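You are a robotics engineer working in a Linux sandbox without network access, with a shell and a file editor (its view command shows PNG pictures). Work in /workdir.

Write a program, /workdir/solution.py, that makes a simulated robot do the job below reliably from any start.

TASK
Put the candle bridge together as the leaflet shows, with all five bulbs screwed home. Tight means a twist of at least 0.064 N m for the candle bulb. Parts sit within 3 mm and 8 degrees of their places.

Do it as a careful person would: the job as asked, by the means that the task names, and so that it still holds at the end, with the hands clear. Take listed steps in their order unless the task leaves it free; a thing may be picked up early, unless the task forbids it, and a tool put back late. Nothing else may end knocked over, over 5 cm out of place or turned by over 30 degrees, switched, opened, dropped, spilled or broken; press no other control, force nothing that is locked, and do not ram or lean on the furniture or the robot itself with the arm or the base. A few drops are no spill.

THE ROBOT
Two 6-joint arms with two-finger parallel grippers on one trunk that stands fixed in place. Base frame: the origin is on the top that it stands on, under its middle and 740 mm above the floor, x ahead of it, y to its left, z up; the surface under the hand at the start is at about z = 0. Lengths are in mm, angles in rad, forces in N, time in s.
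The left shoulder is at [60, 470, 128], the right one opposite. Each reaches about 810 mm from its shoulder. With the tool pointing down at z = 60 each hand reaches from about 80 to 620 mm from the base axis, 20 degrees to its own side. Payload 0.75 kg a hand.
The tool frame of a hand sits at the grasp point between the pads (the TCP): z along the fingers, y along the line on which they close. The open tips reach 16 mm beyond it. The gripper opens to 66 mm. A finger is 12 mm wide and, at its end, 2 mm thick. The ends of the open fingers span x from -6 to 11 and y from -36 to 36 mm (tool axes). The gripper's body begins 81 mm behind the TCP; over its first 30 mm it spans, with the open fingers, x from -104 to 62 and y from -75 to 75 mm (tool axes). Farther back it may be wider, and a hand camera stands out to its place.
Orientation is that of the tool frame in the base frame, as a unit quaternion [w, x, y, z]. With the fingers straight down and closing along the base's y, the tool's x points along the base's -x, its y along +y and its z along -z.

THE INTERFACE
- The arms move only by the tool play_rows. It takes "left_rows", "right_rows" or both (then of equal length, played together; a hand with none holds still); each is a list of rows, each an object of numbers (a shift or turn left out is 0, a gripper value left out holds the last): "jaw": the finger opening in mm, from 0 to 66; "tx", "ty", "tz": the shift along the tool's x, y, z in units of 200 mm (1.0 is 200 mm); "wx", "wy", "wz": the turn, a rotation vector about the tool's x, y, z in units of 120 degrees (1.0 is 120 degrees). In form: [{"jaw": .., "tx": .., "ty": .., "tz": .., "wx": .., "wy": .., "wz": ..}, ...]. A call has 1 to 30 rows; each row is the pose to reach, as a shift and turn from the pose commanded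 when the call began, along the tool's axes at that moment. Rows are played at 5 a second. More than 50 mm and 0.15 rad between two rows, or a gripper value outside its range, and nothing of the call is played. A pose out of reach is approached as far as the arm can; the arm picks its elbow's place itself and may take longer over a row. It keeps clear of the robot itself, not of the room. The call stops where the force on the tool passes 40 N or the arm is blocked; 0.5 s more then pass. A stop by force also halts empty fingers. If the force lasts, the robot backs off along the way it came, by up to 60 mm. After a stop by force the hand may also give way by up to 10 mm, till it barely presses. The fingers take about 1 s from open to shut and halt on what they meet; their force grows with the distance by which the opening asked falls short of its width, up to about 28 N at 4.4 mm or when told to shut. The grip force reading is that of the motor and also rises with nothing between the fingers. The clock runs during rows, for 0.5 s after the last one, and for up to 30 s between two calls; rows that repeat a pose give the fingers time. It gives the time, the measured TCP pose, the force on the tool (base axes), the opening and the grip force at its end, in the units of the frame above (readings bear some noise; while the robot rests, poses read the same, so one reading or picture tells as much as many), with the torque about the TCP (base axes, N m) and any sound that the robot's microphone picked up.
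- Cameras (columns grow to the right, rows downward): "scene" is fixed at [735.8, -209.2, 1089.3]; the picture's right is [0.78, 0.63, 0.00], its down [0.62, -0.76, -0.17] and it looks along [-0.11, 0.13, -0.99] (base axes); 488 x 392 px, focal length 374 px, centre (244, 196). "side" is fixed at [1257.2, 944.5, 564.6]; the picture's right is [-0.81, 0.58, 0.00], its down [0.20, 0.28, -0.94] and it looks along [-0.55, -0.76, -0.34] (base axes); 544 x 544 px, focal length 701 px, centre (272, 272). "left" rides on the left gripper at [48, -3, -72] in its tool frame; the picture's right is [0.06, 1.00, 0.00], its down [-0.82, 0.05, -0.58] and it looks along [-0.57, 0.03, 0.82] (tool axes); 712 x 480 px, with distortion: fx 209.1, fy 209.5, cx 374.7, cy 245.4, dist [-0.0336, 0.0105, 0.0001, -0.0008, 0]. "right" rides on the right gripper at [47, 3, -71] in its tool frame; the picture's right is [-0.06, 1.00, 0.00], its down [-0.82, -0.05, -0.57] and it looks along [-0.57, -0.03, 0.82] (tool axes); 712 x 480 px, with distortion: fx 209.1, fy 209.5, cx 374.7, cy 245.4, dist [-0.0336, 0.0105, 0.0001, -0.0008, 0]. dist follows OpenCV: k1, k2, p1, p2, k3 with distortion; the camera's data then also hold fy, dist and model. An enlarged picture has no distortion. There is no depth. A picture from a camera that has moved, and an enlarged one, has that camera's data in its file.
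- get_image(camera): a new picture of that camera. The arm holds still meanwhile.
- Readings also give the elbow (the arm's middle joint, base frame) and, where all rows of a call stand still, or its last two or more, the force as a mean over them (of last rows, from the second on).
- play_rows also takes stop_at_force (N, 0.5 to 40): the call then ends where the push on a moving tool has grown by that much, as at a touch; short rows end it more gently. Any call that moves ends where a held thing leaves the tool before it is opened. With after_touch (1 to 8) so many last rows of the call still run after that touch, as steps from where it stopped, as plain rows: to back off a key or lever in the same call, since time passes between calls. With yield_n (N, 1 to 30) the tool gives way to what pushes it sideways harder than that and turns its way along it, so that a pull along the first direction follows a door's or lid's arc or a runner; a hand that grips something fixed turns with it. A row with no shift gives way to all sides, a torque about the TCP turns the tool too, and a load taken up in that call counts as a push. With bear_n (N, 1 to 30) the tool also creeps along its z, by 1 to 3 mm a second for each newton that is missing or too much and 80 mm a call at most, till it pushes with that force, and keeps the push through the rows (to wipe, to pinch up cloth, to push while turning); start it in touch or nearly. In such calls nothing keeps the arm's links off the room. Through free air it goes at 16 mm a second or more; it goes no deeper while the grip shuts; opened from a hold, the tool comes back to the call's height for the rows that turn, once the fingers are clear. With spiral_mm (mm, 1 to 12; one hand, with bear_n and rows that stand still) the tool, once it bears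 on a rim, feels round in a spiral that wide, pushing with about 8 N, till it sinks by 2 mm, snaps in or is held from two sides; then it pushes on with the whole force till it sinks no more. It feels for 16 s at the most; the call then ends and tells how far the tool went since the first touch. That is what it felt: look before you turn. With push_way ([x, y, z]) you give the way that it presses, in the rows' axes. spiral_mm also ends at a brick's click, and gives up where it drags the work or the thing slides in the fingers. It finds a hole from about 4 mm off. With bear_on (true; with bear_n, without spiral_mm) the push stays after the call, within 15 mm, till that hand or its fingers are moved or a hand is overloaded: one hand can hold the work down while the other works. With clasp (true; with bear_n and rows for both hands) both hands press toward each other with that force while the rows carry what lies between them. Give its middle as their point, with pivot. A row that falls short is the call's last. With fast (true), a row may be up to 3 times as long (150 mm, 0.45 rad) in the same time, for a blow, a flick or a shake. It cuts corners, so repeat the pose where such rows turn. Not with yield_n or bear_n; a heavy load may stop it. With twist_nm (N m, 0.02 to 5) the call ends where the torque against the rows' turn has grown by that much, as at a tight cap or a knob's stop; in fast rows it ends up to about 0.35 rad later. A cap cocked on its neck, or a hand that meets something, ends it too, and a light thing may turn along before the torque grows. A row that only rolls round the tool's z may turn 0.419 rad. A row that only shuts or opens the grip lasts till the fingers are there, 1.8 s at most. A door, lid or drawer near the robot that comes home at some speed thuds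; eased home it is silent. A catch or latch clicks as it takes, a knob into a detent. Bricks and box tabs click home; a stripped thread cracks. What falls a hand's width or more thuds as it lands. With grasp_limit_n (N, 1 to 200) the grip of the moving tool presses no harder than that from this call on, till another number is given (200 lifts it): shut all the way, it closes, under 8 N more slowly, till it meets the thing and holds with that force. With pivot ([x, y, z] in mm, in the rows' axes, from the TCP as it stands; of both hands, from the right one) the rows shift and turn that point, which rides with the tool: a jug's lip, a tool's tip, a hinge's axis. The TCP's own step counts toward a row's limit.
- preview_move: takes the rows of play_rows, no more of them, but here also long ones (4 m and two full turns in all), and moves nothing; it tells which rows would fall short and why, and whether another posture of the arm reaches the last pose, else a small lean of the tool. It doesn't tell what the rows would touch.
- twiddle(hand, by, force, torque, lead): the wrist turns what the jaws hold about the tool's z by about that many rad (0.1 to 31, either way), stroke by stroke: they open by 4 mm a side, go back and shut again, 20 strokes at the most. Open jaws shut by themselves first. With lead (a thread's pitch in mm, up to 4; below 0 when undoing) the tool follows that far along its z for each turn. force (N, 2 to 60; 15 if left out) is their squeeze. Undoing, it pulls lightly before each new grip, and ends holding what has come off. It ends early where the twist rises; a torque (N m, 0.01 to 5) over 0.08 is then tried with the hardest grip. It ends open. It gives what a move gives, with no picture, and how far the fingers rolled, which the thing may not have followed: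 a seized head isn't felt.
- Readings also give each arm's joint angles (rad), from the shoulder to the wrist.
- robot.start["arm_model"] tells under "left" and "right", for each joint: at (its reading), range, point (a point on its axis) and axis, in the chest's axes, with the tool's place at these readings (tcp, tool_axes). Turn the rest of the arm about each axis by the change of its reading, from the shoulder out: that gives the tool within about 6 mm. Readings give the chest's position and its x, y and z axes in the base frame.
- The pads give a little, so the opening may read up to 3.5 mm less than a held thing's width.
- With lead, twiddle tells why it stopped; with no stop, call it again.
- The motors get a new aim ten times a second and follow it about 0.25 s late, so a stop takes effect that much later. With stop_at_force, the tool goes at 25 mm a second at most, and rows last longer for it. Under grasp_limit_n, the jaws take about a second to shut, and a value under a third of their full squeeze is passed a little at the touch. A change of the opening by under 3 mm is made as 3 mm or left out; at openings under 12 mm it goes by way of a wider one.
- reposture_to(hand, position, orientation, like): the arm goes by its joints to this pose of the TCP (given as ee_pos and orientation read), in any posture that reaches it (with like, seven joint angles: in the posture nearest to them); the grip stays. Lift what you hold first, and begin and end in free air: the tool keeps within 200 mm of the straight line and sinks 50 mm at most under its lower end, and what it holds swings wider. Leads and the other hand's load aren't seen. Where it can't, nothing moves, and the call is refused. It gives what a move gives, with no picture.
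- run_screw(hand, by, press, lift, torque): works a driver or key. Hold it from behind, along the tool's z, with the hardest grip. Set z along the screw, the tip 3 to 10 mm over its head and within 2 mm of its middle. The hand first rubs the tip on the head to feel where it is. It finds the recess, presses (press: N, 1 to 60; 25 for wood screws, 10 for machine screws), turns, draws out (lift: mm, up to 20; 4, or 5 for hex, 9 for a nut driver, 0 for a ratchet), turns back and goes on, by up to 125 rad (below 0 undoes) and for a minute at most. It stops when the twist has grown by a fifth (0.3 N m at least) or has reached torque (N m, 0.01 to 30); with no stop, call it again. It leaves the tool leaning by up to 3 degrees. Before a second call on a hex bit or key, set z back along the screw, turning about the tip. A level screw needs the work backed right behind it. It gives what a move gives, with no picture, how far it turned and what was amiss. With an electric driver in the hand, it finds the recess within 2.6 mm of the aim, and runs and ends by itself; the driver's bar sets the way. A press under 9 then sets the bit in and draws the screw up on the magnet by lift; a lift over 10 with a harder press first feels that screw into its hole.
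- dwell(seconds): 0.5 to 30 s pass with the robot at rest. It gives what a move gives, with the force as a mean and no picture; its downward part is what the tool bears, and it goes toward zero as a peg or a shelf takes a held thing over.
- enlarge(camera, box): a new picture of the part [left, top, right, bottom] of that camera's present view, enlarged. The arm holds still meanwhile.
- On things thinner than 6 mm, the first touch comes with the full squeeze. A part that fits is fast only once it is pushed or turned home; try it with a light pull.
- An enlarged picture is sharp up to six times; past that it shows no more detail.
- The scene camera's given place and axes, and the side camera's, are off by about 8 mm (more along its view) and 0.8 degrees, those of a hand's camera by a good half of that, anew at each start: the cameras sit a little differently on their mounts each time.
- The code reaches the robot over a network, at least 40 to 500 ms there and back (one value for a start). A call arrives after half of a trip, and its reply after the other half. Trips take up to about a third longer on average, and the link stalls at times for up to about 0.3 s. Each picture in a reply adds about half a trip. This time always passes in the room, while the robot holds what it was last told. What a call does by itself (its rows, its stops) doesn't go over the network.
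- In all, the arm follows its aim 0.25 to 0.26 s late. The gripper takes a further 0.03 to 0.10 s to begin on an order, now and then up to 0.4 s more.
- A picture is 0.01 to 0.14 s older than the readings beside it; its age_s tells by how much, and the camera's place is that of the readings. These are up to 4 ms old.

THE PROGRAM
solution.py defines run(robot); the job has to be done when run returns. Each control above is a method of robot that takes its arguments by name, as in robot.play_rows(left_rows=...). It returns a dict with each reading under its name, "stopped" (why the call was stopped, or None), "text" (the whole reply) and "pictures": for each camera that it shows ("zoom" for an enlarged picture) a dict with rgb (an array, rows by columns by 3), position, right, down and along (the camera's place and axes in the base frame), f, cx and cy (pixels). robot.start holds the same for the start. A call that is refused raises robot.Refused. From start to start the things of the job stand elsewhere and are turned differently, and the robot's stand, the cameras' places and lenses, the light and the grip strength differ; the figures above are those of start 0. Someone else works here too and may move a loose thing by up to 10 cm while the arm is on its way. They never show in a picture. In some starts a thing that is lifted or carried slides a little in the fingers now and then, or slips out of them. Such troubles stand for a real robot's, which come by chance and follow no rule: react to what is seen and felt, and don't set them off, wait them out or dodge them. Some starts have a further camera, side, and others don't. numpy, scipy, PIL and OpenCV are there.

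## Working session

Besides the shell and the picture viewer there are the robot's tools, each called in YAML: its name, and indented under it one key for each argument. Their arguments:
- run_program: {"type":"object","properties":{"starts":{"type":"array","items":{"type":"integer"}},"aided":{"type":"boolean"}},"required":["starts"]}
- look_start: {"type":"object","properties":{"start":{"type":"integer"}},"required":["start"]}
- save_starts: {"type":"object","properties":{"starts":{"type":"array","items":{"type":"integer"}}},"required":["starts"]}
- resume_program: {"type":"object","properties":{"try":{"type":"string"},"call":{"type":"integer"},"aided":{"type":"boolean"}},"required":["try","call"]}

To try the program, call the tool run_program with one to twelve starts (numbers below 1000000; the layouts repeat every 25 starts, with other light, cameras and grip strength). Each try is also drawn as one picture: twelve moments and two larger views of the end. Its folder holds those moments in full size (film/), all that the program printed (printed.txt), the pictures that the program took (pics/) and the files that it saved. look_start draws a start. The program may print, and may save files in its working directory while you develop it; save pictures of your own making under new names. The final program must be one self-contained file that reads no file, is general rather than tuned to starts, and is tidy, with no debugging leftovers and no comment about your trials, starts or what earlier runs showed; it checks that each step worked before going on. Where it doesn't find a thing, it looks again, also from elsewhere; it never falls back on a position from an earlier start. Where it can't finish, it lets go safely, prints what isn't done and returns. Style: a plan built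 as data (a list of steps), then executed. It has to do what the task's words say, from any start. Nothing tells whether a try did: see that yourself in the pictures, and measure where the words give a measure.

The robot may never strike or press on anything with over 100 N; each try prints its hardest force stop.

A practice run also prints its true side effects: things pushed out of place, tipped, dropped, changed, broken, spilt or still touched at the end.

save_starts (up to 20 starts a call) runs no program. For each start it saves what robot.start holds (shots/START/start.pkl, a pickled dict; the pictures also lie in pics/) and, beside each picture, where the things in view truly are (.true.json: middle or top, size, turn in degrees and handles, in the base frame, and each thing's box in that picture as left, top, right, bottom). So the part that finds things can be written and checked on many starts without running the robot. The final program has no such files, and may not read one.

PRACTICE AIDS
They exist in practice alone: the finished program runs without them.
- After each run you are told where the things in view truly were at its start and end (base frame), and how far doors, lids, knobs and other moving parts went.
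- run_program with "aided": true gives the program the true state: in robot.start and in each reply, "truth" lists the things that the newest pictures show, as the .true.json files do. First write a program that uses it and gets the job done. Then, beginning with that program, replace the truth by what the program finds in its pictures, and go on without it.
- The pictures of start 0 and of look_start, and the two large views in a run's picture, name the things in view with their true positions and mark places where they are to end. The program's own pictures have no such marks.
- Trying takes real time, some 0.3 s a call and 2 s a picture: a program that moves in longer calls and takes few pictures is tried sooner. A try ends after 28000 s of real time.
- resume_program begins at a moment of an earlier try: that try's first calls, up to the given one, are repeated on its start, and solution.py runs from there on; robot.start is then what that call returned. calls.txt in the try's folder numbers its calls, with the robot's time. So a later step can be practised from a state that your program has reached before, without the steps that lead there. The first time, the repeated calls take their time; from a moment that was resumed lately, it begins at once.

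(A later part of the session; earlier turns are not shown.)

```bash
cd /workdir; cat src/h_plan.py src/j_run.py; cat src/b_models.py
```

```text
# ---------------------------------------------------------------- room for the hand

def hand_points():
    """Points on the hand (tool frame), on which side of the jaw each rides, and how many of them are the fingers'."""
    finger = []
    for z in (16, 11, 5, -3, -13, -25, -38, -50, -63):
        left, right, inner, outer = (np.interp(-z, -FINGER[:, 0], FINGER[:, k]) for k in range(1, 5))
        finger += [(x, outer, z) for x in np.linspace(left, right, 3 if z > 0 else 4)]
        finger += [(left, inner, z), (right, inner, z)]
    finger = np.array(finger)
    body = [(x, y, -76) for x in (-19, 0, 19) for y in np.linspace(-75, 75, 11)]
    body += [(x, y, -98) for x in (-19, 19) for y in (-75, 75)] + [(x, y, -97) for x in (-35, 32) for y in (-25, 0, 25)]
    body += [(x, y, z) for x in (42, 62) for y in (-8, 8) for z in (-72, -94)]
    body += [(x, y, z) for x, z in ((-114, -118), (-105, -96), (-84, -105), (-62, -114), (-48, -105))
             for y in (-23, 0, 23)]
    body += [(40 * np.cos(a), 40 * np.sin(a), z) for a in np.arange(8) * np.pi / 4 for z in (-135, -190)]
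    sides = np.r_[np.full(len(finger), -1), np.ones(len(finger)), np.zeros(len(body))]
    return np.float32(np.vstack([finger * (1, -1, 1), finger, body])), np.float32(sides), 2 * len(finger)


HAND_POINTS, JAW_SIDES, FINGER_POINTS = hand_points()
ARM_POINTS = 8
# Room sideways (by its number) and below that fingers, body and arm must have, should have and would like,
# and what each lack costs; last, the room on a journey.
ROOM_SIZES = (0, 2, 4, 8, 14, 42, 60)
ROOM_NEEDS = np.repeat([((0, 0), (1, 1), (2, 2), (4, 18)), ((2, 4), (3, 7), (4, 12), (4, 20)),
                        ((5, 40), (5, 50), (6, 60), (6, 62))],
                       (FINGER_POINTS, len(HAND_POINTS) - FINGER_POINTS, ARM_POINTS), 0).astype(np.int32)
ROOM_COSTS = (np.inf, 1.2, 0.4)
SKINS = {kind: shape.skin(0.7)[:, :3] for kind, shape in SHAPES.items()}
LONGEST = 598.0


class Room:
    """The heights of all that stands on the table, widened by several margins."""

    def __init__(self, world, without=()):
        self.cells, heights, self.snags = world.terrain.cells, world.terrain.heights.copy(), world.snags
        pegs = [apply(T, PEG.skin(0.7)[:, :3]) for shape, T in world.solids('rack') if shape is PEG]
        sheet = np.mgrid[-205:8:0.7, -219:219:0.7, 0:1].reshape(3, -1).T
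        sheet[:, 2] = np.interp(sheet[:, 0], (-205, -160, -148, 8), (0, 270, 270, 0))
        X = np.vstack(pegs + [apply(world.fixtures['leaflet'], sheet)]
                      + [apply(part.T, SKINS[part.kind]) for part in world.parts if part not in without])
        np.maximum.at(heights.ravel(), self.cells(X), np.round(X[:, 2]).astype(np.int16))
        self.maps = np.array([cv2.dilate(heights, cv2.getStructuringElement(
            cv2.MORPH_ELLIPSE if r < 20 else cv2.MORPH_RECT, (2 * r + 1,) * 2)) for r in ROOM_SIZES])

    def spare(self, X, needs):
        return (X[..., 2] - needs[:, 1] - self.maps.take(self.cells(X) + needs[:, 0] * self.maps[0].size)).min(-1)

    @staticmethod
    def points(arm, q, jaw):
        elbow, wrist, tool = chain(q + arm.zeros)
        tool = np.float32(arm.foot @ tool)
        hand = HAND_POINTS @ np.swapaxes(tool[:, :3, :3], 1, 2) + tool[:, None, :3, 3]
        hand += JAW_SIDES[:, None] * (tool[:, :3, 1] * np.float32(jaw / 2).reshape(-1, 1))[:, None]
        links = [elbow * 0.6, elbow * 0.8] + [elbow + (wrist - elbow) * t for t in np.linspace(0, 1, ARM_POINTS - 2)]
        return np.concatenate([hand, np.float32(apply(arm.foot, np.stack(links, 1)))], 1)

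    def cost(self, arm, q, jaw):
        """How cramped the arm is at each set of joint angles."""
        X, cost, k = self.points(arm, q, jaw), np.zeros(len(q)), np.arange(len(q))
        for rung in (2, 1, 0):
            k = k[self.spare(X[k], ROOM_NEEDS[:, rung]) < 0]
            cost[k] = ROOM_COSTS[rung]
        return cost

    def headroom(self, arm, q):
        """The height that the arm and its load have to spare on a journey, at each set of joint angles."""
        spare = self.spare(self.points(arm, q, max(arm.jaw, arm.opening)), ROOM_NEEDS[:, 3])
        if arm.held:
            T = arm.tool_at(q) @ arm.held.grip
            load = arm.held.part.shape.corners @ np.swapaxes(T[:, :3, :3], 1, 2) + T[:, None, :3, 3]
            spare = np.minimum(spare, self.spare(load, ROOM_NEEDS[:1, 3]))
        return spare


def raised(tools, by):
    """Tool poses moved as nearly upwards as they can be with a thing staying between the open fingers."""
    across = tools[..., :3, 1]
    return shifted(tools, by * unit(UP - across * across[..., 2:]))


def column(arm, T):
    """Joint angles on the way up from a tool pose, every 10 mm, drawn in where the arm is too short."""
    rises = np.arange(0.0, 380, 10)[:, None]
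    slanting = np.minimum(rises, 0 if arm.held else 30)
    tools = shifted(raised(T, slanting), (rises - slanting) * UP)
    wrists = tools[:, :3, 3] - tools[:, :3, 2] * HAND - arm.foot[:3, 3]
    longest = np.clip(dist(wrists[0]), LONGEST, LONGEST + 3)
    beyond = np.hypot(*wrists[:, :2].T) - np.sqrt(np.maximum(longest ** 2 - wrists[:, 2] ** 2, 200 ** 2))
    path = arm.joints_for(shifted(tools, -unit(wrists * (1, 1, 0)) * np.maximum(beyond, 0)[:, None]))
    for below, q in zip(path, path[1:]):
        if np.abs(q - below)[3:].max() > 0.3 or q[4] < JOINT_LOW[4] + 0.03:
            q[3:] = below[3:]
        np.clip(q, JOINT_LOW, JOINT_HIGH, out=q)
    return path


def first_clear(room, arm, path):
    return int(np.argmax(np.r_[room.headroom(arm, path[:-1]) >= 0, True]))


def clear_above(room, arm, T, least=0):
    path = column(arm, T)
    return arm.tool_at(path[max(least, first_clear(room, arm, path))])


def route(room, arm, goal):
    """The lowest clear way to a tool pose, as three joint paths: up, across and down."""
    columns = [column(arm, T) for T in (arm.tool, goal)]
    clear = [first_clear(room, arm, path) for path in columns]
    heights = [arm.tool_at(path)[:, 2, 3] for path in columns]
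    for level in range(0, 460, 15):
        up, down = (path[:max(k, np.searchsorted(z, level)) + 1] for path, k, z in zip(columns, clear, heights))
        across = np.linspace(up[-1], down[-1], int(np.abs(up[-1] - down[-1]) @ (70, 70, 50, 20, 20, 12)) + 2)
        if room.headroom(arm, across).min() >= -2:
            return up, across, down[::-1]
    return None


# ---------------------------------------------------------------- choosing grips and carries

PAD = np.array([4.5, 0.0, 11.0])
BEARINGS = np.arange(90) * 4 * DEG
ABOVE, FALL = 14.0, 6.0
JAW_ROOM = (7.0, 3.5)
SQUEEZES, GENTLE_SQUEEZE, SCREW_SQUEEZE = {'tree': 22, 'cup': 16, 'sleeve': 16, 'bulb': 18}, 9, 25
# The camera sees little of a part that points at it, and little of the bridge from under a level hand.
LEAN_RISKS = ((-78, -65, -55, -45, -12, 0, 55, 65, 78, 90, 110), (0.3, 0.1, 0.2, 0.7, 0.7, 0, 0, 0.2, 1.0, 2.0, 0.6))


def grip_pose(height, lean, pad=PAD):
    """A part's pose in the tool when a point of the pads is at a height on its axis and the tool leans from it."""
    R = rot_y(np.pi - lean * DEG)
    return inverse(pose(R, height * UP - R @ pad))


def centred(grip):
    """A part's pose in the tool once the pads have shut on its sides; one held by its ends stays as it is."""
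    if abs(grip[1, 2]) > 0.7:
        return grip
    pinched = apply(grip, apply(inverse(grip), PAD) * UP)
    return nudged(grip, np.r_[0, -pinched[1], 0, turn_onto(grip[:3, 2], grip[:3, 2] * (1, 0, 1))], pinched)


class Grips:
    """Ways to hold a part: for each one its pose in the tool, its width between the pads and a risk."""

    def __init__(self, rows):
        self.rows = rows
        self.poses, self.widths, self.risks = (np.array(values) for values in zip(*rows))


def firm_grips(kind, heights):
    leans = [0] + [sign * lean for lean in (12, 24, 35, 45, 55, 65, 78, 90, 110, 130) for sign in (1, -1)]
    return Grips([(grip_pose(height, lean), 2 * SHAPES[kind].r, risk + np.interp(lean, *LEAN_RISKS))
                  for height, risk in heights for lean in leans])


def slight_grips(kind, heights):
    """Holds with the very fingertips or from end to end, good enough to shift a part along the table."""
    shape = SHAPES[kind]
    rows = [(grip_pose(height, lean, np.array([x, 0, 13.5])), 2 * shape.r, 1.0 + 0.3 * (x != 4.5))
            for height in heights for lean in range(-150, 180, 10)
            for x in (4.5, 4.5 - 3 * np.sign(lean * np.cos(lean * DEG)))]
    for angle, x in itertools.product((90, -90), (4.5, 2.5, 6.5)):
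        R = rot_about(0, angle * DEG)
        rows.append((pose(R, (x, 0, 11) - R @ shape.centre), shape.top - shape.bottom, 1.2 + 0.3 * (x != 4.5)))
    return Grips(rows)


FIRM = {'tree': firm_grips('tree', ((20, 0), (24.5, 0.1))), 'cup': firm_grips('cup', ((6.5, 0), (9, 0.15))),
        'sleeve': firm_grips('sleeve', ((30, 0.1), (48, 0))), 'bulb': firm_grips('bulb', ((17.5, 0), (23, 0.4)))}
SLIGHT = {'tree': slight_grips('tree', (15, 20, 25)), 'cup': slight_grips('cup', (6, 9)),
          'sleeve': slight_grips('sleeve', (8, 30, 52)), 'bulb': slight_grips('bulb', (14, 20, 27, 32))}


def strain(arm, tools):
    """Joint angles for tool poses, and how awkward each is; infinite where it is out of reach."""
    q = arm.joints_for(tools)
    length = np.linalg.norm(tools[..., :3, 3] - tools[..., :3, 2] * HAND - arm.foot[:3, 3], axis=-1)
    cost = (np.maximum(length - 560, 0) / 36) ** 2 + 0.5 * (1 + tools[..., 2, 2]) + 0.5 * np.abs(tools[..., 2, 1])
    cost += 0.08 * q[..., 3] ** 2 + 0.02 * q[..., 5] ** 2 + 3 * np.maximum(0.5 - q[..., 4], 0)
    inside = ((q > JOINT_LOW + 0.04) & (q < JOINT_HIGH - 0.06)).all(-1)
    return q, np.where(inside & (length < LONGEST) & (tools[..., 2, 2] < 0.1), cost, np.inf)


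def judge(room, arm, tools, widths, lift):
    """The cost of each tool pose for taking or leaving a part of some width, and the jaw opening to use."""
    q, cost = strain(arm, tools)
    k, widths = cost < np.inf, np.broadcast_to(widths, cost.shape)
    above, there = strain(arm, raised(tools[k], lift))
    cost[k] = np.where(np.abs(above - q[k]).max(1, initial=0) < 0.8, np.maximum(cost[k], there), np.inf)
    cramped, jaws = np.full(cost.shape, np.inf), np.zeros(cost.shape)
    for spare, risk in zip(JAW_ROOM, (0.0, 0.5)):
        jaw = np.minimum(widths + 2 * spare, WIDE_OPEN)
        tight = np.where((cost < np.inf) & (cramped > risk), risk, np.inf)
        k = tight < np.inf
        tight[k] += room.cost(arm, q[k], jaw[k])
        k = (tight < np.inf) & (np.abs(tools[..., 2, 1]) > 0.1)
        tight[k] = np.maximum(tight[k], room.cost(arm, arm.joints_for(raised(tools[k], 15)), jaw[k]))
        jaws, cramped = np.where(tight < cramped, jaw, jaws), np.minimum(cramped, tight)
    return cost + cramped, jaws


class Holds:
    """For a part's pose, each grip's best tool pose about the part's axis, with its cost and its jaw opening."""

    def __init__(self, room, arm, T, grips, lift):
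        tools = (T @ pose(rot_z(BEARINGS)))[None] @ inverse(grips.poses)[:, None]
        cost, jaws = judge(room, arm, tools, grips.widths[:, None], lift)
        for snag in room.snags:
            near = np.linalg.norm(tools[..., :3, 3] - snag[:3, 3], axis=-1) < 15
            cost += near * ((tools[..., :3, :3] * snag[:3, :3]).sum((-2, -1)) > 1 + 2 * np.cos(25 * DEG))
        beside = sum(np.minimum(np.roll(cost, by, 1), 4) for by in (-2, -1, 1, 2)) / 4
        cost = 0.85 * cost + 0.15 * beside
        best = np.arange(len(tools)), cost.argmin(1)
        self.cost, self.tools, self.jaws = cost[best], tools[best], jaws[best]


def pick_poses(part):
    """A sleeve is the same from either end."""
    T = axis_pose(part.T[:3, 3], part.axis, UP if abs(part.axis[2]) < 0.99 else (1, 0, 0))
    if part.kind == 'sleeve' and part.axis[2] < 0.8:
        return [T, T @ pose(rot_y(np.pi), (0, 0, part.shape.top))]
    return [T]


def table_spots(world, room, kind, lying):
    """Clear patches of the table before the bridge and beside the boards."""
    shape, B = SHAPES[kind], world.fixtures['bridge']
    places = [np.array([x, y, 0.0]) for x, y in itertools.product(B[0, 3] + np.array([-115, 115]), (-90, -30, 30, 90))]
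    places += [np.array([x, y, 0.0]) for x, y in itertools.product((330, 460), (-560, -490, -340, 340, 490, 560))]
    places = [p for p in places if room.maps[6 if lying else 5].take(room.cells(p)) == 0
              and p[0] < world.fixtures['edge'][0, 3] - 80]
    if not lying:
        return [Spot(kind, None, p - shape.bottom * UP, risk=0.3) for p in places if kind in ('cup', 'sleeve')]
    axes = directions(np.pi / 2, np.arange(8) * np.pi / 4)
    nearest = [min(places, key=lambda p: dist(p, (400, side * 400, 0))) for side in (-1, 1) if places]
    return [Spot(kind, None, p + shape.r * UP - axis * shape.centre[2], axis=axis, risk=3.0)
            for p in nearest for axis in axes]


class Carry:
    """An arm takes a part at a tool pose to a spot, on its way to a seat if any; grip is its pose in the tool."""

    def __init__(self, cost, arm, part, T, tool, jaw, width, spot):
        self.cost, self.arm, self.part, self.spot = cost, arm, part, spot
        self.tool, self.jaw, self.width = tool, jaw, width
        self.grip = self.steady_grip = inverse(tool) @ T
        self.seat, self.failures = None, 0
        self.squeeze = GENTLE_SQUEEZE if width > 40 else SQUEEZES[part.kind]


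class Planner:
    """Finds the first carry on the cheapest way of some parts of one kind to a seat, or else to the table."""

    CARRY = 2.0

    def __init__(self, world, arms, kind, seat=None, without=()):
        self.world, self.arms, self.kind, self.without = world, arms, kind, without
        self.room, self.known = Room(world, without), {}
        self.upright = [spot for spot in SOCKET_SPOTS + SEATS['bulb'] if spot.kind == kind and world.is_free(spot)]
        self.upright += table_spots(world, self.room, kind, False)
        self.lying = table_spots(world, self.room, kind, True)
        self.goals = [seat] if seat else [spot for spot in self.upright + self.lying if not spot.fixture]

    def holds(self, arm, spot, grips, fall=0.0):
        depth = spot.let_go - (0 if spot.fixture else fall)
        return Holds(self.room, arm, spot.pose(self.world, depth), grips, spot.let_go + ABOVE)

    def costs(self, spot):
        """The cost of each arm and firm grip at a spot; a cup that is seen edge-on is hard to aim at its post."""
        if spot not in self.known:
            grips = FIRM[self.kind]
            edge_on = (self.kind == 'cup' and spot.fixture == 'bridge') & (grips.poses[:, 2, 2] > -np.cos(50 * DEG))
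            self.known[spot] = np.array([self.holds(arm, spot, grips).cost + 6 * edge_on for arm in self.arms])
        return self.known[spot]

    def stages(self):
        """Ever more spots, each with the cost of getting on from it to a goal, and the cost that is good enough."""
        for stations, good_enough in (([], 6.5), (self.upright, 13.0), (self.upright + self.lying, 16.0)):
            spots = self.goals + [spot for spot in stations if spot not in self.goals]
            there = np.array([self.costs(spot) for spot in spots])
            left = np.array([spot.risk * (not spot.fixture) if spot in self.goals else np.inf for spot in spots])
            for _ in range(3):
                onward = there + FIRM[self.kind].risks + self.CARRY + (there + left[:, None, None]).min(0)
                left = np.minimum(left, onward.min((1, 2)) + [spot.risk for spot in spots])
            yield spots, left, good_enough

    def first_carry(self, parts):
        rooms = {part: Room(self.world, [part, *self.without]) for part in parts}
        places = [(part, T, a, arm) for part in parts for T in pick_poses(part) for a, arm in enumerate(self.arms)]
        grips, choices = FIRM[self.kind], []
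        picks = [Holds(rooms[part], arm, T, grips, 25.0) for part, T, _, arm in places]

        def choose(place, holds, grips, onward, spots):
            part, T, _, arm = place
            total = onward + holds.cost + grips.risks + self.CARRY
            s, g = np.unravel_index(total.argmin(), total.shape)
            if total[s, g] < np.inf:
                hold = holds.tools[g], holds.jaws[g], grips.widths[g]
                choices.append(Carry(total[s, g], arm, part, T, *hold, spots[s]))

        def best():
            return min(choices, key=lambda carry: carry.cost + carry.part.failures, default=None)

        for spots, left, good_enough in self.stages():
            there = np.array([self.costs(spot) for spot in spots]) + left[:, None, None]
            for place, holds in zip(places, picks):
                choose(place, holds, grips, there[:, place[2]], spots)
            if choices and best().cost < good_enough:
                return best()
        flat = [k for k, spot in enumerate(spots) if not spot.fixture and left[k] < np.inf]
        for place in places if flat else ():
            part, T, _, arm = place
            cost = Holds(rooms[part], arm, T, SLIGHT[self.kind], 12.0).cost + SLIGHT[self.kind].risks
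            if cost.min() < np.inf:
                grips = Grips([SLIGHT[self.kind].rows[g] for g in np.argsort(cost)[:8]])
                onward = np.array([self.holds(arm, spots[k], grips).cost + left[k] for k in flat])
                choose(place, Holds(rooms[part], arm, T, grips, 12.0), grips, onward, [spots[k] for k in flat])
        return best()

    def leave(self, carry):
        """The spot, the tool pose there and the jaw opening that suit the grip that a part is truly held in."""
        grips = Grips([(carry.grip, carry.width, 0.0)])
        if carry.spot and self.world.is_free(carry.spot):
            holds = self.holds(carry.arm, carry.spot, grips, FALL)
            if holds.cost[0] < np.inf:
                return carry.spot, holds.tools[0], holds.jaws[0]
        spots, left, _ = list(self.stages())[-1]
        holds = [self.holds(carry.arm, spot, grips, FALL) for spot in spots]
        total = np.minimum(left, 50) + [hold.cost[0] for hold in holds]
        k = total.argmin()
        return (spots[k], holds[k].tools[0], holds[k].jaws[0]) if total[k] < np.inf else None


def carried_along(tool, old, new):
    """A tool pose moved with a part, without following the part's turn about its own axis."""
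    return nudged(tool, np.r_[new[:3, 3] - old[:3, 3], turn_onto(old[:3, 2], new[:3, 2])], old[:3, 3])


def viewpoint(room, arm, at, solids, aside=0.0, distance=210.0):
    """A clear tool pose from which the camera sees a point between the fingers, from a bearing beside the arm's own."""
    bearing = np.arctan2(*(at - arm.shoulder)[1::-1])
    swing, tilt, roll = np.mgrid[-60:61:30, 0:61:15, -150:151:50].reshape(3, -1) * DEG
    R = tool_axes(bearing + swing, tilt, roll)
    sight = R @ unit((-0.35, 0, 1))
    tools = pose(R, at - distance * sight - R @ arm.mount[:3, 3])
    q, cost = strain(arm, tools)
    cost += 3 * np.linalg.norm(sight - directions(152 * DEG, bearing + aside), axis=1) + 0.1 * np.abs(q - arm.q).sum(1)
    cost[room.headroom(arm, q) < 0] = np.inf
    order = [k for k in np.argsort(cost)[:30] if cost[k] < np.inf]
    return next((tools[k] for k in order if not hidden(solids, at - distance * sight[k], at[None])[0]), None)


SCREW_GRIPS = np.array([grip_pose(18, 0, np.array([3, 0, 11]))]
                       + [grip_pose(18.5, lean) for lean in (15, 25, 35, 45, 55, 65)])
SCREW_JAW = 32.0


def longest_stroke(room, arms, T):
    """The arm, the grip and the bearings of the longest clockwise turn that a hand can give a bulb."""
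    strokes = []
    for arm, (g, grip) in itertools.product(arms, enumerate(SCREW_GRIPS)):
        tools = T @ pose(rot_z(-BEARINGS)) @ inverse(grip)
        q, cost = strain(arm, tools)
        cost[cost < np.inf] += room.cost(arm, q[cost < np.inf], SCREW_JAW) * 3
        linked = (np.maximum(cost, np.roll(cost, -1)) < 3) & (np.abs(q - np.roll(q, -1, 0)).max(1) < 0.2)
        for first in np.nonzero(linked & ~np.roll(linked, 1))[0]:
            arc = np.argmin(np.roll(linked, -first)) * BEARINGS[1]
            strokes.append((arc * (1.5 if g == 0 else 1 - 0.03 * g), arm, grip, -BEARINGS[first], arc))
    return max(strokes, key=lambda stroke: stroke[0])[1:] if strokes else None


# ---------------------------------------------------------------- the plan

# The leaflet's order of the kinds; within a kind, the places that are hardest to reach come first.
ORDER = {'tree': (1, 2, 0, 3), 'cup': (4, 3, 2, 1, 0), 'sleeve': (4, 3, 2, 1, 0), 'bulb': (0, 1, 2, 3, 4)}
Step = namedtuple('Step', 'words action is_done subject tries')


def make_plan(job):
    plan = [Step('get over a mishap', job.recover, job.is_steady, (), 100),
            Step('find the bridge and the parts', job.survey, job.is_surveyed, (), 40)]
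    plan += [Step(f'line the {arm.side} arm up with the bridge', job.calibrate, job.is_calibrated, (arm,), 6)
             for arm in job.arms]
    for kind, places in ORDER.items():
        for place in places:
            seat = SEATS[kind][place]
            plan.append(Step(f'find a {kind} for place {place + 1}', job.look_for, job.is_at_hand, (seat,), 6))
            plan.append(Step(f'put a {kind} in place {place + 1}', job.fill, job.is_filled, (seat,), 30))
            if kind == 'bulb':
                plan.append(Step(f'screw bulb {place + 1} home', job.screw, job.is_tight, (seat,), 12))
        plan.append(Step(f'check the {kind}s', job.inspect, job.is_inspected, (kind,), 20))
    return plan + [Step('take the hands away', job.withdraw, job.is_withdrawn, (), 10),
                   Step('look the finished bridge over', job.survey, job.is_reviewed, (), 4)]


def unfinished(plan):
    return [step for step in plan if not step.is_done(*step.subject)]


def execute(job, plan):
    """Work on the first step that is not done, until all are done or one has had all its tries."""
    tried = Counter()
    while (left := unfinished(plan)) and tried[left[0]] < left[0].tries:
        step = left[0]
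        tried[step] += 1
        try:
            step.action(*step.subject)
        except (Mishap, job.robot.Refused, ArithmeticError, LookupError, ValueError, cv2.error) as mishap:
            print(f'Trouble while trying to {step.words}: {mishap}')
            job.shaken = True


def run(robot):
    job = Job(robot)
    plan = make_plan(job)
    execute(job, plan)
    execute(job, [step for step in plan if step.action in (job.recover, job.withdraw)])
    for step in unfinished(plan):
        print('Not done:', step.words)


# ---------------------------------------------------------------- the things of the job

BASE_TOP = 20.8
STEP_TOPS = (44.3, 68.3, 92.3, 68.3, 44.3)
POST_HEIGHT = 64.5
POST_FEET = [np.array([-20.0, 82.5 * (k - 2), z]) for k, z in enumerate(STEP_TOPS)]
TREE_HOLES = [np.array([31.0, y, BASE_TOP]) for y in (-125.0, -42.0, 42.0, 125.0)]

POST = Lathe([(0, 0, BRASS, 0), (7.45, 0, BRASS, 1), (7.45, 61.3, BRASS, 0), (6.5, POST_HEIGHT, BRASS, 1),
              (5.45, POST_HEIGHT, DARK, 1), (5.45, 53, DARK, 0), (0, 53, DARK, 0)])
BRIDGE = ([(Block((-50, -220.1, 6.0), (50, 220.1, BASE_TOP), RED), pose())]
          + [(Block((-43.6, -half, low), (3.6, half, top), RED), pose())
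             for half, low, top in ((199.7, BASE_TOP, 44.1), (116.9, 44.1, 68.1), (34.4, 68.1, 92.1))]
          + [(POST, pose(p=p)) for p in POST_FEET]
          + [(Bore(4.2), pose(p=p)) for p in TREE_HOLES])

# The rack with pegs for the sleeves, the stand with holes for trees and bulbs, and the leaflet on its prop.
RACK_TOP, STAND_TOP = 12.0, 20.0
RACK_PEGS = [np.array([64.0 * k, -40.0, RACK_TOP]) for k in range(-2, 3)]
STAND_HOLES = {'tree': [np.array([64.0 * k - 96, -35.0, STAND_TOP]) for k in range(4)],
               'bulb': [np.array([64.0 * k, 35.0, STAND_TOP]) for k in range(-2, 3)]}
PEG = Lathe([(0, 0, WOOD, 0), (6, 0, WOOD, 0), (6, 14.5, WOOD, 1), (0, 14.5, WOOD, 0)])
LEANING = pose(rot_y(-30 * DEG))
FIXTURES = {
    'bridge': BRIDGE,
    'rack': ([(Block((-159.8, -79.7, 0), (159.8, 79.7, RACK_TOP), WOOD, False), pose())]
             + [(PEG, pose(p=p)) for p in RACK_PEGS]),
    'stand': ([(Block((-160, -70, 0), (160, 70, STAND_TOP), PLAIN, False), pose())]
              + [(Bore(r), pose(p=p)) for kind, r in (('tree', 4.4), ('bulb', 5.2)) for p in STAND_HOLES[kind]]),
    'leaflet': [(Block((-2, -211, 0), (0, 211, 304), PLAIN), LEANING)],
}
LEAFLET_SPACE = Hull([(x, y, z) for x, z in ((8, -5), (-148, 270), (-160, 270), (-205, -5)) for y in (-219, 219)])
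BEYOND_TABLE = Block((-8, -2000, -10), (2000, 2000, 1), PLAIN)

SHAPES = {
    'tree': Lathe([(0, 0, WOOD, 0), (2.6, 0, WOOD, 1), (4, 1.6, WOOD, 0), (4, 12, GREEN, 1), (8.9, 12, GREEN, 1),
                   (8.9, 25.85, GREEN, 1), (5.15, 28.65, GREEN, 0), (7.6, 28.65, GREEN, 1), (2.85, 36.55, GREEN, 0),
                   (5.35, 36.55, GREEN, 1), (0.6, 46.3, GREEN, 0), (0, 46.3, GREEN, 0)]),
    'cup': Lathe([(8.1, 0.7, BRASS, 1), (18, 0.7, BRASS, 1), (18, 10.9, BRASS, 1), (16.4, 10.9, BRASS, 1),
                  (16.4, 2.4, BRASS, 1), (8.1, 2.4, BRASS, 1)]),
    'sleeve': Lathe([(8.9, 0, WHITE, 1), (10.95, 0, WHITE, 1), (10.95, 60, WHITE, 1), (8.9, 60, DARK, 1)]),
    'bulb': Lathe([(0, 0, PLAIN, 0), (2.6, 0, PLAIN, 0), (4.55, 2, PLAIN, 0), (4.55, 10.3, PLAIN, 0),
                   (8.95, 10.3, WHITE, 1), (8.95, 22.3, GLASS, 1), (9.2, 27, GLASS, 0), (8.45, 33, GLASS, 0),
                   (6.85, 40, GLASS, 0), (4.6, 47, GLASS, 0), (1, 55.6, GLASS, 0), (0, 56.1, GLASS, 0)]),
}

# A finger from its tip back, in the tool frame: z, least x, most x, and its two faces as y beyond half the opening.
FINGER = np.array([(16, -0.7, 9.7, 0, 1.5), (-30, -19.5, 23, 5, 23.5), (-50, -27, 28.5, 7.2, 27),
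                   (-76, -20, 20, 8, 28)])


def finger_hull(grown):
    return Hull([(x, y, z + grown) for z, left, right, inner, outer in FINGER
                 for x in (left - grown, right + grown) for y in (inner - grown, outer + grown)])


def mirrored(hull):
    return Hull(hull.corners * (1, -1, 1))


FINGER_SCREENS = (mirrored(finger_hull(1.8)), finger_hull(1.8))


def fingers(tool, opening, hulls=FINGER_SCREENS):
    return [(hull, tool @ pose(p=(0, sign * opening / 2, 0))) for hull, sign in zip(hulls, (-1, 1))]
```

```bash
cd /workdir/dev; cat xlog.py build.py ins.py; python3 ins.py 034 | tail -40
```

```text
import pickle, time, traceback, sys, types
np.set_printoptions(precision=1,suppress=True,linewidth=200)
_F=open('log.txt','w');_S=dict(n=0,t=0,pic=None,last=None);_V=[];_real_print=print
def log(*a): _real_print('%4d %4d'%(_S['n'],_S['t']),*a,file=_F,flush=True)
class Abort(BaseException): pass
MAXT,MAXM=3100,10
def print(*a):
    if _S.get('eg'): log('    ease cut',' '.join(_S['E']));_S['eg']=None
    if sys.exc_info()[0] and not issubclass(sys.exc_info()[0],Mishap): log(traceback.format_exc())
    _S['m']=_S.get('m',0)+1;log('PRINT',*a);_real_print('%d'%_S['n'],*[str(x).replace('Trouble while trying to','!')[:130] for x in a])
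class Spy:
    def __init__(s,r): s.r=r;s.start=r.start;s.Refused=r.Refused
    def __getattr__(s,name):
        def f(**k):
            if _S['t']>MAXT or _S.get('m',0)>MAXM: raise Abort()
            out=getattr(s.r,name)(**k);_S['n']+=1;_S['t']=out.get('t',_S['t']);_S['last']=out;name=='play_rows' and _S.update(rep=out)
            if out.get('pictures'): _S['pic']=_S['n']
            x=[l for l in out['text'].split('\n') if any(w in l.lower() for w in('sound','hear','short'))] if name=='play_rows' else 0
            if x or out.get('stopped'): log('REPLY',str(out.get('stopped'))[:110],x)
            return out
        return f
def wrap(cls,name,after=None,before=None):
    old=getattr(cls,name)
    def f(*a,**k):
        if before: before(*a,**k)
        out=old(*a,**k)
        if after: after(out,*a,**k)
        return out
    setattr(cls,name,f)
def keepv(tag,view,**k): _V.append(dict(tag=tag,n=_S['pic'],f=view.f,middle=view.middle,T=view.T.copy(),balance=view.balance,**k))
def tw(A,B,p=(0,0,0)): return np.r_[apply(B,p)-apply(A,p)],round(angle_between(A[:3,2],B[:3,2])/DEG,1)
def gname(G,tool):
    if abs(G[1,2])>.7: return 'ends'
    return 'h%d/%d%s'%(apply(inverse(G),PAD)[2]+.5,round(np.degrees(np.arctan2(-G[0,2],-G[2,2]))),'r%d'%np.degrees(np.arcsin(tool[2,1])) if abs(tool[2,1])>.05 else '')
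def sname(s): return '%s%s'%(s.fixture or 'table',np.int_(s.mouth[:2]))
def _fb(out,job,arm,view,about,spread):
    T,f=out;W=job.world.fixtures['bridge'];l=apply(inverse(W),about);log('    bridge n%d f%.2f l%.2f'%(f.count,f.found,f.least),apply(T,l)-about,twist_between(W,T)[3:]/DEG);keepv('bridge',view,pose=T,tool=arm.tool,opening=arm.opening)
wrap(Job,'fit_bridge',_fb)
_fp0=Job.fit_part
def _fp(view,shape,T,spread,screens,search=True):
    out=_fp0(view,shape,T,spread,screens,search);kind=[k for k in SHAPES if SHAPES[k] is shape][0];T2,f=out;who=sys._getframe(1).f_code.co_name
    if who=='check_grip': _S.setdefault('cg',[]).append('n%d/%.2f'%(f.count,f.found));_S['cgv']=view;return out
    log('    %s %s n%d f%.2f l%.2f'%(who,kind,f.count,f.found,f.least),*tw(T,T2,shape.centre),*((apply(T2,shape.centre),'tilt%d'%(angle_between(T2[:3,2],UP)/DEG)) if who=='pinpoint' else ()));keepv(who,view,kind=kind,pose=T2,prior=T)
    return out
Job.fit_part=staticmethod(_fp)
def _cg(out,job,arm,view,screens=()):
    c=arm.held;T,T2=arm.tool@_S['g0'],arm.tool@c.grip
    log('    check_grip',c.part.kind,out,' '.join(_S['cg']),*tw(T,T2,c.part.shape.centre));keepv('check_grip',view,kind=c.part.kind,pose=T2,prior=T,tool=arm.tool,opening=arm.opening)
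wrap(Job,'check_grip',_cg,lambda job,arm,*a:_S.update(cg=[],g0=arm.held.grip))
wrap(World,'find_aboard',lambda out,w,view:log('  aboard',len(w.aboard())))
wrap(Job,'take',before=lambda job,c:log('TAKE',c.arm.side,c.part.kind,c.part.centre,'tilt%d'%(angle_between(c.part.axis,UP)/DEG),gname(c.grip,c.tool),'jaw%d'%c.jaw,'>',sname(c.spot),'%.1f'%c.cost,'cpu%d'%time.process_time()))
wrap(Job,'insert',before=lambda job,arm,spot,tool,jaw,room:log('INSERT',spot.kind,sname(spot),gname(arm.held.grip,tool),'jaw%d'%jaw,'q',arm.joints_for(tool)))
wrap(Job,'set_down',before=lambda job,arm,spot,tool,jaw:log('SETDOWN',spot.kind,sname(spot),gname(arm.held.grip,tool)))
wrap(Job,'let_go',before=lambda job,arm,jaw,T:log('  let go, foot off rest',(arm.tool@arm.held.grip)[:3,3]-T[:3,3],'F',_S['rep'][arm.side+'_force']))
wrap(Job,'screw',before=lambda job,seat:log('SCREW',sname(seat)))
wrap(Job,'inspect',before=lambda job,k:log('INSPECT',k))
wrap(Job,'search',before=lambda job,k:print('SEARCH',k))
wrap(Job,'bulb_depth',lambda out,job,arm,b:log('  depth %.2f'%out[1],out[0]))
wrap(Job,'follow_part',lambda out,*a:out or log('  follow_part failed'))
wrap(Job,'calibrate',lambda out,job,a:log('CAL',a.side,a.amiss*AMISS*([1000]*6+[1]*3+[1000]*3+[1]*3+[1000]*2),a.balance*100))
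def _sv(out,job):
    log('SURVEY',{k:(T[:2,3].round().tolist(),round(float(np.degrees(np.arctan2(T[1,0],T[0,0]))),1)) for k,T in job.world.fixtures.items()},[len(job.world.loose(k)) for k in COUNTS])
    for p in job.world.loose(): log('    ',p.kind,p.centre.round(),'tilt%d'%(angle_between(p.axis,UP)/DEG),'%.2f'%p.share)
wrap(Job,'survey',_sv)
wrap(World,'update',lambda out,w,view,around,radius,*a,**k:radius>160 or (log('    update',[(p.kind,np.int_(p.centre).tolist(),int(angle_between(p.axis,UP)/DEG),round(float(p.share),2)) for p in out]),keepv('update',view,parts=[(p.kind,p.T) for p in w.parts])))
wrap(Arm,'settle',lambda out,arm,T,tol=0,*a:log('    settle',out,'calls',_S['n']-_S['n0']),lambda *a:_S.update(n0=_S['n']))
wrap(Arm,'grip',lambda out,arm,jaw,*a:log('  grip',round(float(jaw)),out,'Tq',_S['rep'][arm.side+'_torque'],'F',_S['rep'][arm.side+'_force']),lambda arm,jaw,*a:jaw and arm.jaw==0 and not arm.held and log('  before opening Tq',_S['rep'][arm.side+'_torque'],'F',_S['rep'][arm.side+'_force']))
def _e0(arm,point,goal,way,step,gate,*a): _S.update(E=[],eg=(point,goal,way))
def _e1(arm,by):
    if 'eg' in _S and _S['eg']:
        point,goal,way=_S['eg'];d=goal-apply(arm.tool,point);_S['E'].append('%.1f/%.1f/%d/%d'%(d@way,dist(d-way*(d@way)),-arm.force@way,dist(arm.force-way*(arm.force@way))))
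def _e2(out,arm,point,goal,way,*a):
    log('    ease',' '.join(_S['E']),'miss',apply(arm.tool,point)-goal,'F',_S['rep'][arm.side+'_force']);_S['eg']=None
wrap(Arm,'ease',_e2,_e0);wrap(Arm,'send',lambda out,arm,by,**k:_e1(arm,by))
wrap(Job,'check_seats',lambda out,job,arm,part:log('  seats',part.checked,[(p.kind,int(p.spot.mouth[1]),p.doubts) for p in job.world.aboard() if p.doubts]))
_st=Job.stroke
def _stroke(arm,path):
    k,stalled=_st(arm,path);T=arm.tool_at(path);tot=sum(dist(x[3:]) for x in twist_between(T[:-1],T[1:]))
    log('  turned %.2f of %.2f'%(tot*k/(len(path)-1),tot),stalled,'off',apply(arm.tool,PAD)-apply(T[k],PAD));return k,stalled
Job.stroke=staticmethod(_stroke)
_ls=longest_stroke
def longest_stroke(*a):
    o=_ls(*a);o and log('  stroke',o[0].side,gname(o[1],np.eye(4)),'from %d arc %d'%(o[2]/DEG,o[3]/DEG));return o
wrap(Job,'__init__',lambda out,job,robot:_S.update(job=job))
_run=run
def run(robot):
    try: _run(Spy(robot))
    except BaseException: print(traceback.format_exc().split('\n')[-2]);log(traceback.format_exc())
    finally:
        pickle.dump(_V,open('views.pkl','wb'));w=_S['job'].world
        if w: print('END cpu%d'%time.process_time(),'seated',[sum(p.kind==k for p in w.seated()) for k in COUNTS],'checked',sum(p.checked for p in w.seated()),'tight',sum(p.tight for p in w.seated()))
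import sys,glob,os
"""build.py [experiment.py] -> solution.py"""
files=sorted(glob.glob('/workdir/src/*.py'))
s=''.join(open(f).read() for f in files)
for f in sys.argv[1:]: s+='\n\n'+open(f).read()
compile(s,'solution.py','exec')
open('/workdir/solution.py','w').write(s);print(len(s.splitlines()),'lines')
import re,sys,glob
rows=[]
for f in sorted(glob.glob('/workdir/runs/%s_start*/log.txt'%sys.argv[1])):
    cur=None
    for l in open(f):
        if 'INSERT' in l:
            p=l.split();cur=dict(run=f.split('/')[3],n=p[0],kind=p[3],g=re.search(r'h\d+/-?\d+\S*',l).group(0),q=l.split(' q ')[1].strip(),e=[]);rows.append(cur)
        elif cur and ' ease ' in l and 'miss' in l:
            s=[x.split('/') for x in l.split('ease')[1].split('miss')[0].split()];cur['e'].append((float(s[-1][0]),max(int(x[2]) for x in s),float(s[0][0])))
        elif cur and 'let go' in l: cur['off']=l.split('rest')[1].split(' F')[0];cur=None
        elif cur and ('PRINT' in l or 'TAKE' in l): cur['off']='FAIL';cur=None
from collections import Counter
for k in('tree','cup','sleeve','bulb'):
    R=[r for r in rows if r['kind']==k];base=1 if k=='bulb' else 2
    print(k,len(R),Counter(len(r['e'])-base for r in R))
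    for r in R:
        if len(r['e'])>base or r.get('off')=='FAIL': print('   ',r['run'][4:],r['n'],r['g'],' '.join('%.1f(%d)'%e[:2] for e in r['e']),r.get('off'))
tree 80 Counter({0: 55, 2: 11, 1: 8, 6: 3, 4: 2, 5: 1})
    start200 107 h21/44 3.8(6) -1.8(2) -0.2(2)  [ 0.2 -2.7 -0.6]
    start200 159 h22/43 5.2(8) 5.3(5) -0.3(3) 0.5(5)  [ 1.   0.7 -0.7]
    start200 265 h21/45 2.6(6) -3.7(8) 2.9(6)  [ 0.4 -2.   2.7]
    start201 146 h26/55 1.7(1) -1.5(3) -2.5(0)  [0.6 0.6 1.2]
    start202 298 h23/34 5.2(7) 3.8(8) -0.9(2) 1.3(8)  [0.3 1.5 0.6]
    start204 175 h25/55 9.5(5) 3.1(6) -1.2(2) 0.9(6)  [-0.5  1.   0.6]
    start204 332 h22/34 5.5(8) 0.5(4) 0.0(6)  [-0.3  0.9  1.2]
    start205 219 h20/44 4.8(7) -1.3(2) -0.5(2)  [ 0.7 -1.   0.1]
    start206 138 h25/56 5.2(6) 6.2(5) 3.1(6) 5.3(5) 3.3(6) 5.1(5) 4.9(5) 6.1(5) FAIL
    start206 273 h26/61 3.5(6) 5.0(5) 6.6(5) 5.2(5) 5.2(6) 4.6(5) 5.2(5) 5.3(6) FAIL
    start206 406 h26/63 5.8(6) 5.0(5) 3.6(7) 5.0(5) -1.2(1) -0.8(4)  [ 1.8  5.  -0.7]
    start206 583 h24/0 2.2(11) 5.8(9) 6.1(11) 6.8(8) 5.5(11) 7.4(7) 5.8(9) None
    start207 144 h19/35 3.8(6) -1.6(5) 0.4(4)  [-1.1  1.5 -0.1]
    start207 324 h26/45 4.7(5) 5.1(5) -0.1(4) -0.1(2)  [-0.4  3.3  0.8]
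    start208 146 h22/45 3.4(6) 5.1(6) 1.5(5) -0.3(3)  [0.2 1.5 1.8]
    start209 141 h25/44 4.8(7) 5.4(7) 0.4(3) -1.9(3)  [-0.2  2.1  0.4]
    start209 285 h20/55 4.3(7) -3.3(5) 0.1(4)  [1.  0.8 1.2]
    start210 145 h25/55 4.9(6) 5.4(5) 3.8(5) 5.0(5) 4.8(6) 4.2(7) 5.2(5) 5.4(6) FAIL
    start210 281 h25/56 3.9(5) 5.6(7) 3.4(5) 4.3(5) -2.3(3) -0.7(1)  [1.1 4.8 1.5]
    start210 460 h20/0 6.0(8) -2.1(3) 1.8(7)  [0.6 1.3 0.9]
    start211 97 h20/24 6.2(10) 6.3(11) 2.1(2) 0.5(5)  [ 3.  -2.2  1. ]
    start211 239 h19/24 5.4(11) 5.5(9) -0.3(4) -0.8(4)  [ 2.5 -2.6  1.1]
    start211 303 h19/66 4.5(6) 3.3(5) -1.2(5) -0.4(2)  [3.3 1.1 0.2]
    start224 138 h25/45 5.1(5) 4.8(6) -0.7(2) 0.4(2)  [ 1.2  2.4 -0.4]
    start224 265 h19/23 4.9(8) 5.1(7) 0.0(2) 0.2(4)  [ 3.  -2.   1.2]
cup 60 Counter({0: 60})
sleeve 61 Counter({0: 60, -2: 1})
    start208 666 h49/65  FAIL
bulb 69 Counter({0: 67, 1: 2})
    start210 1083 h21/54 5.5(6) 0.8(7)  [-0.  -0.2 -0.5]
    start224 1298 h17/90 2.2(7) -2.0(3)  [-0.8 -0.3  0. ]
```

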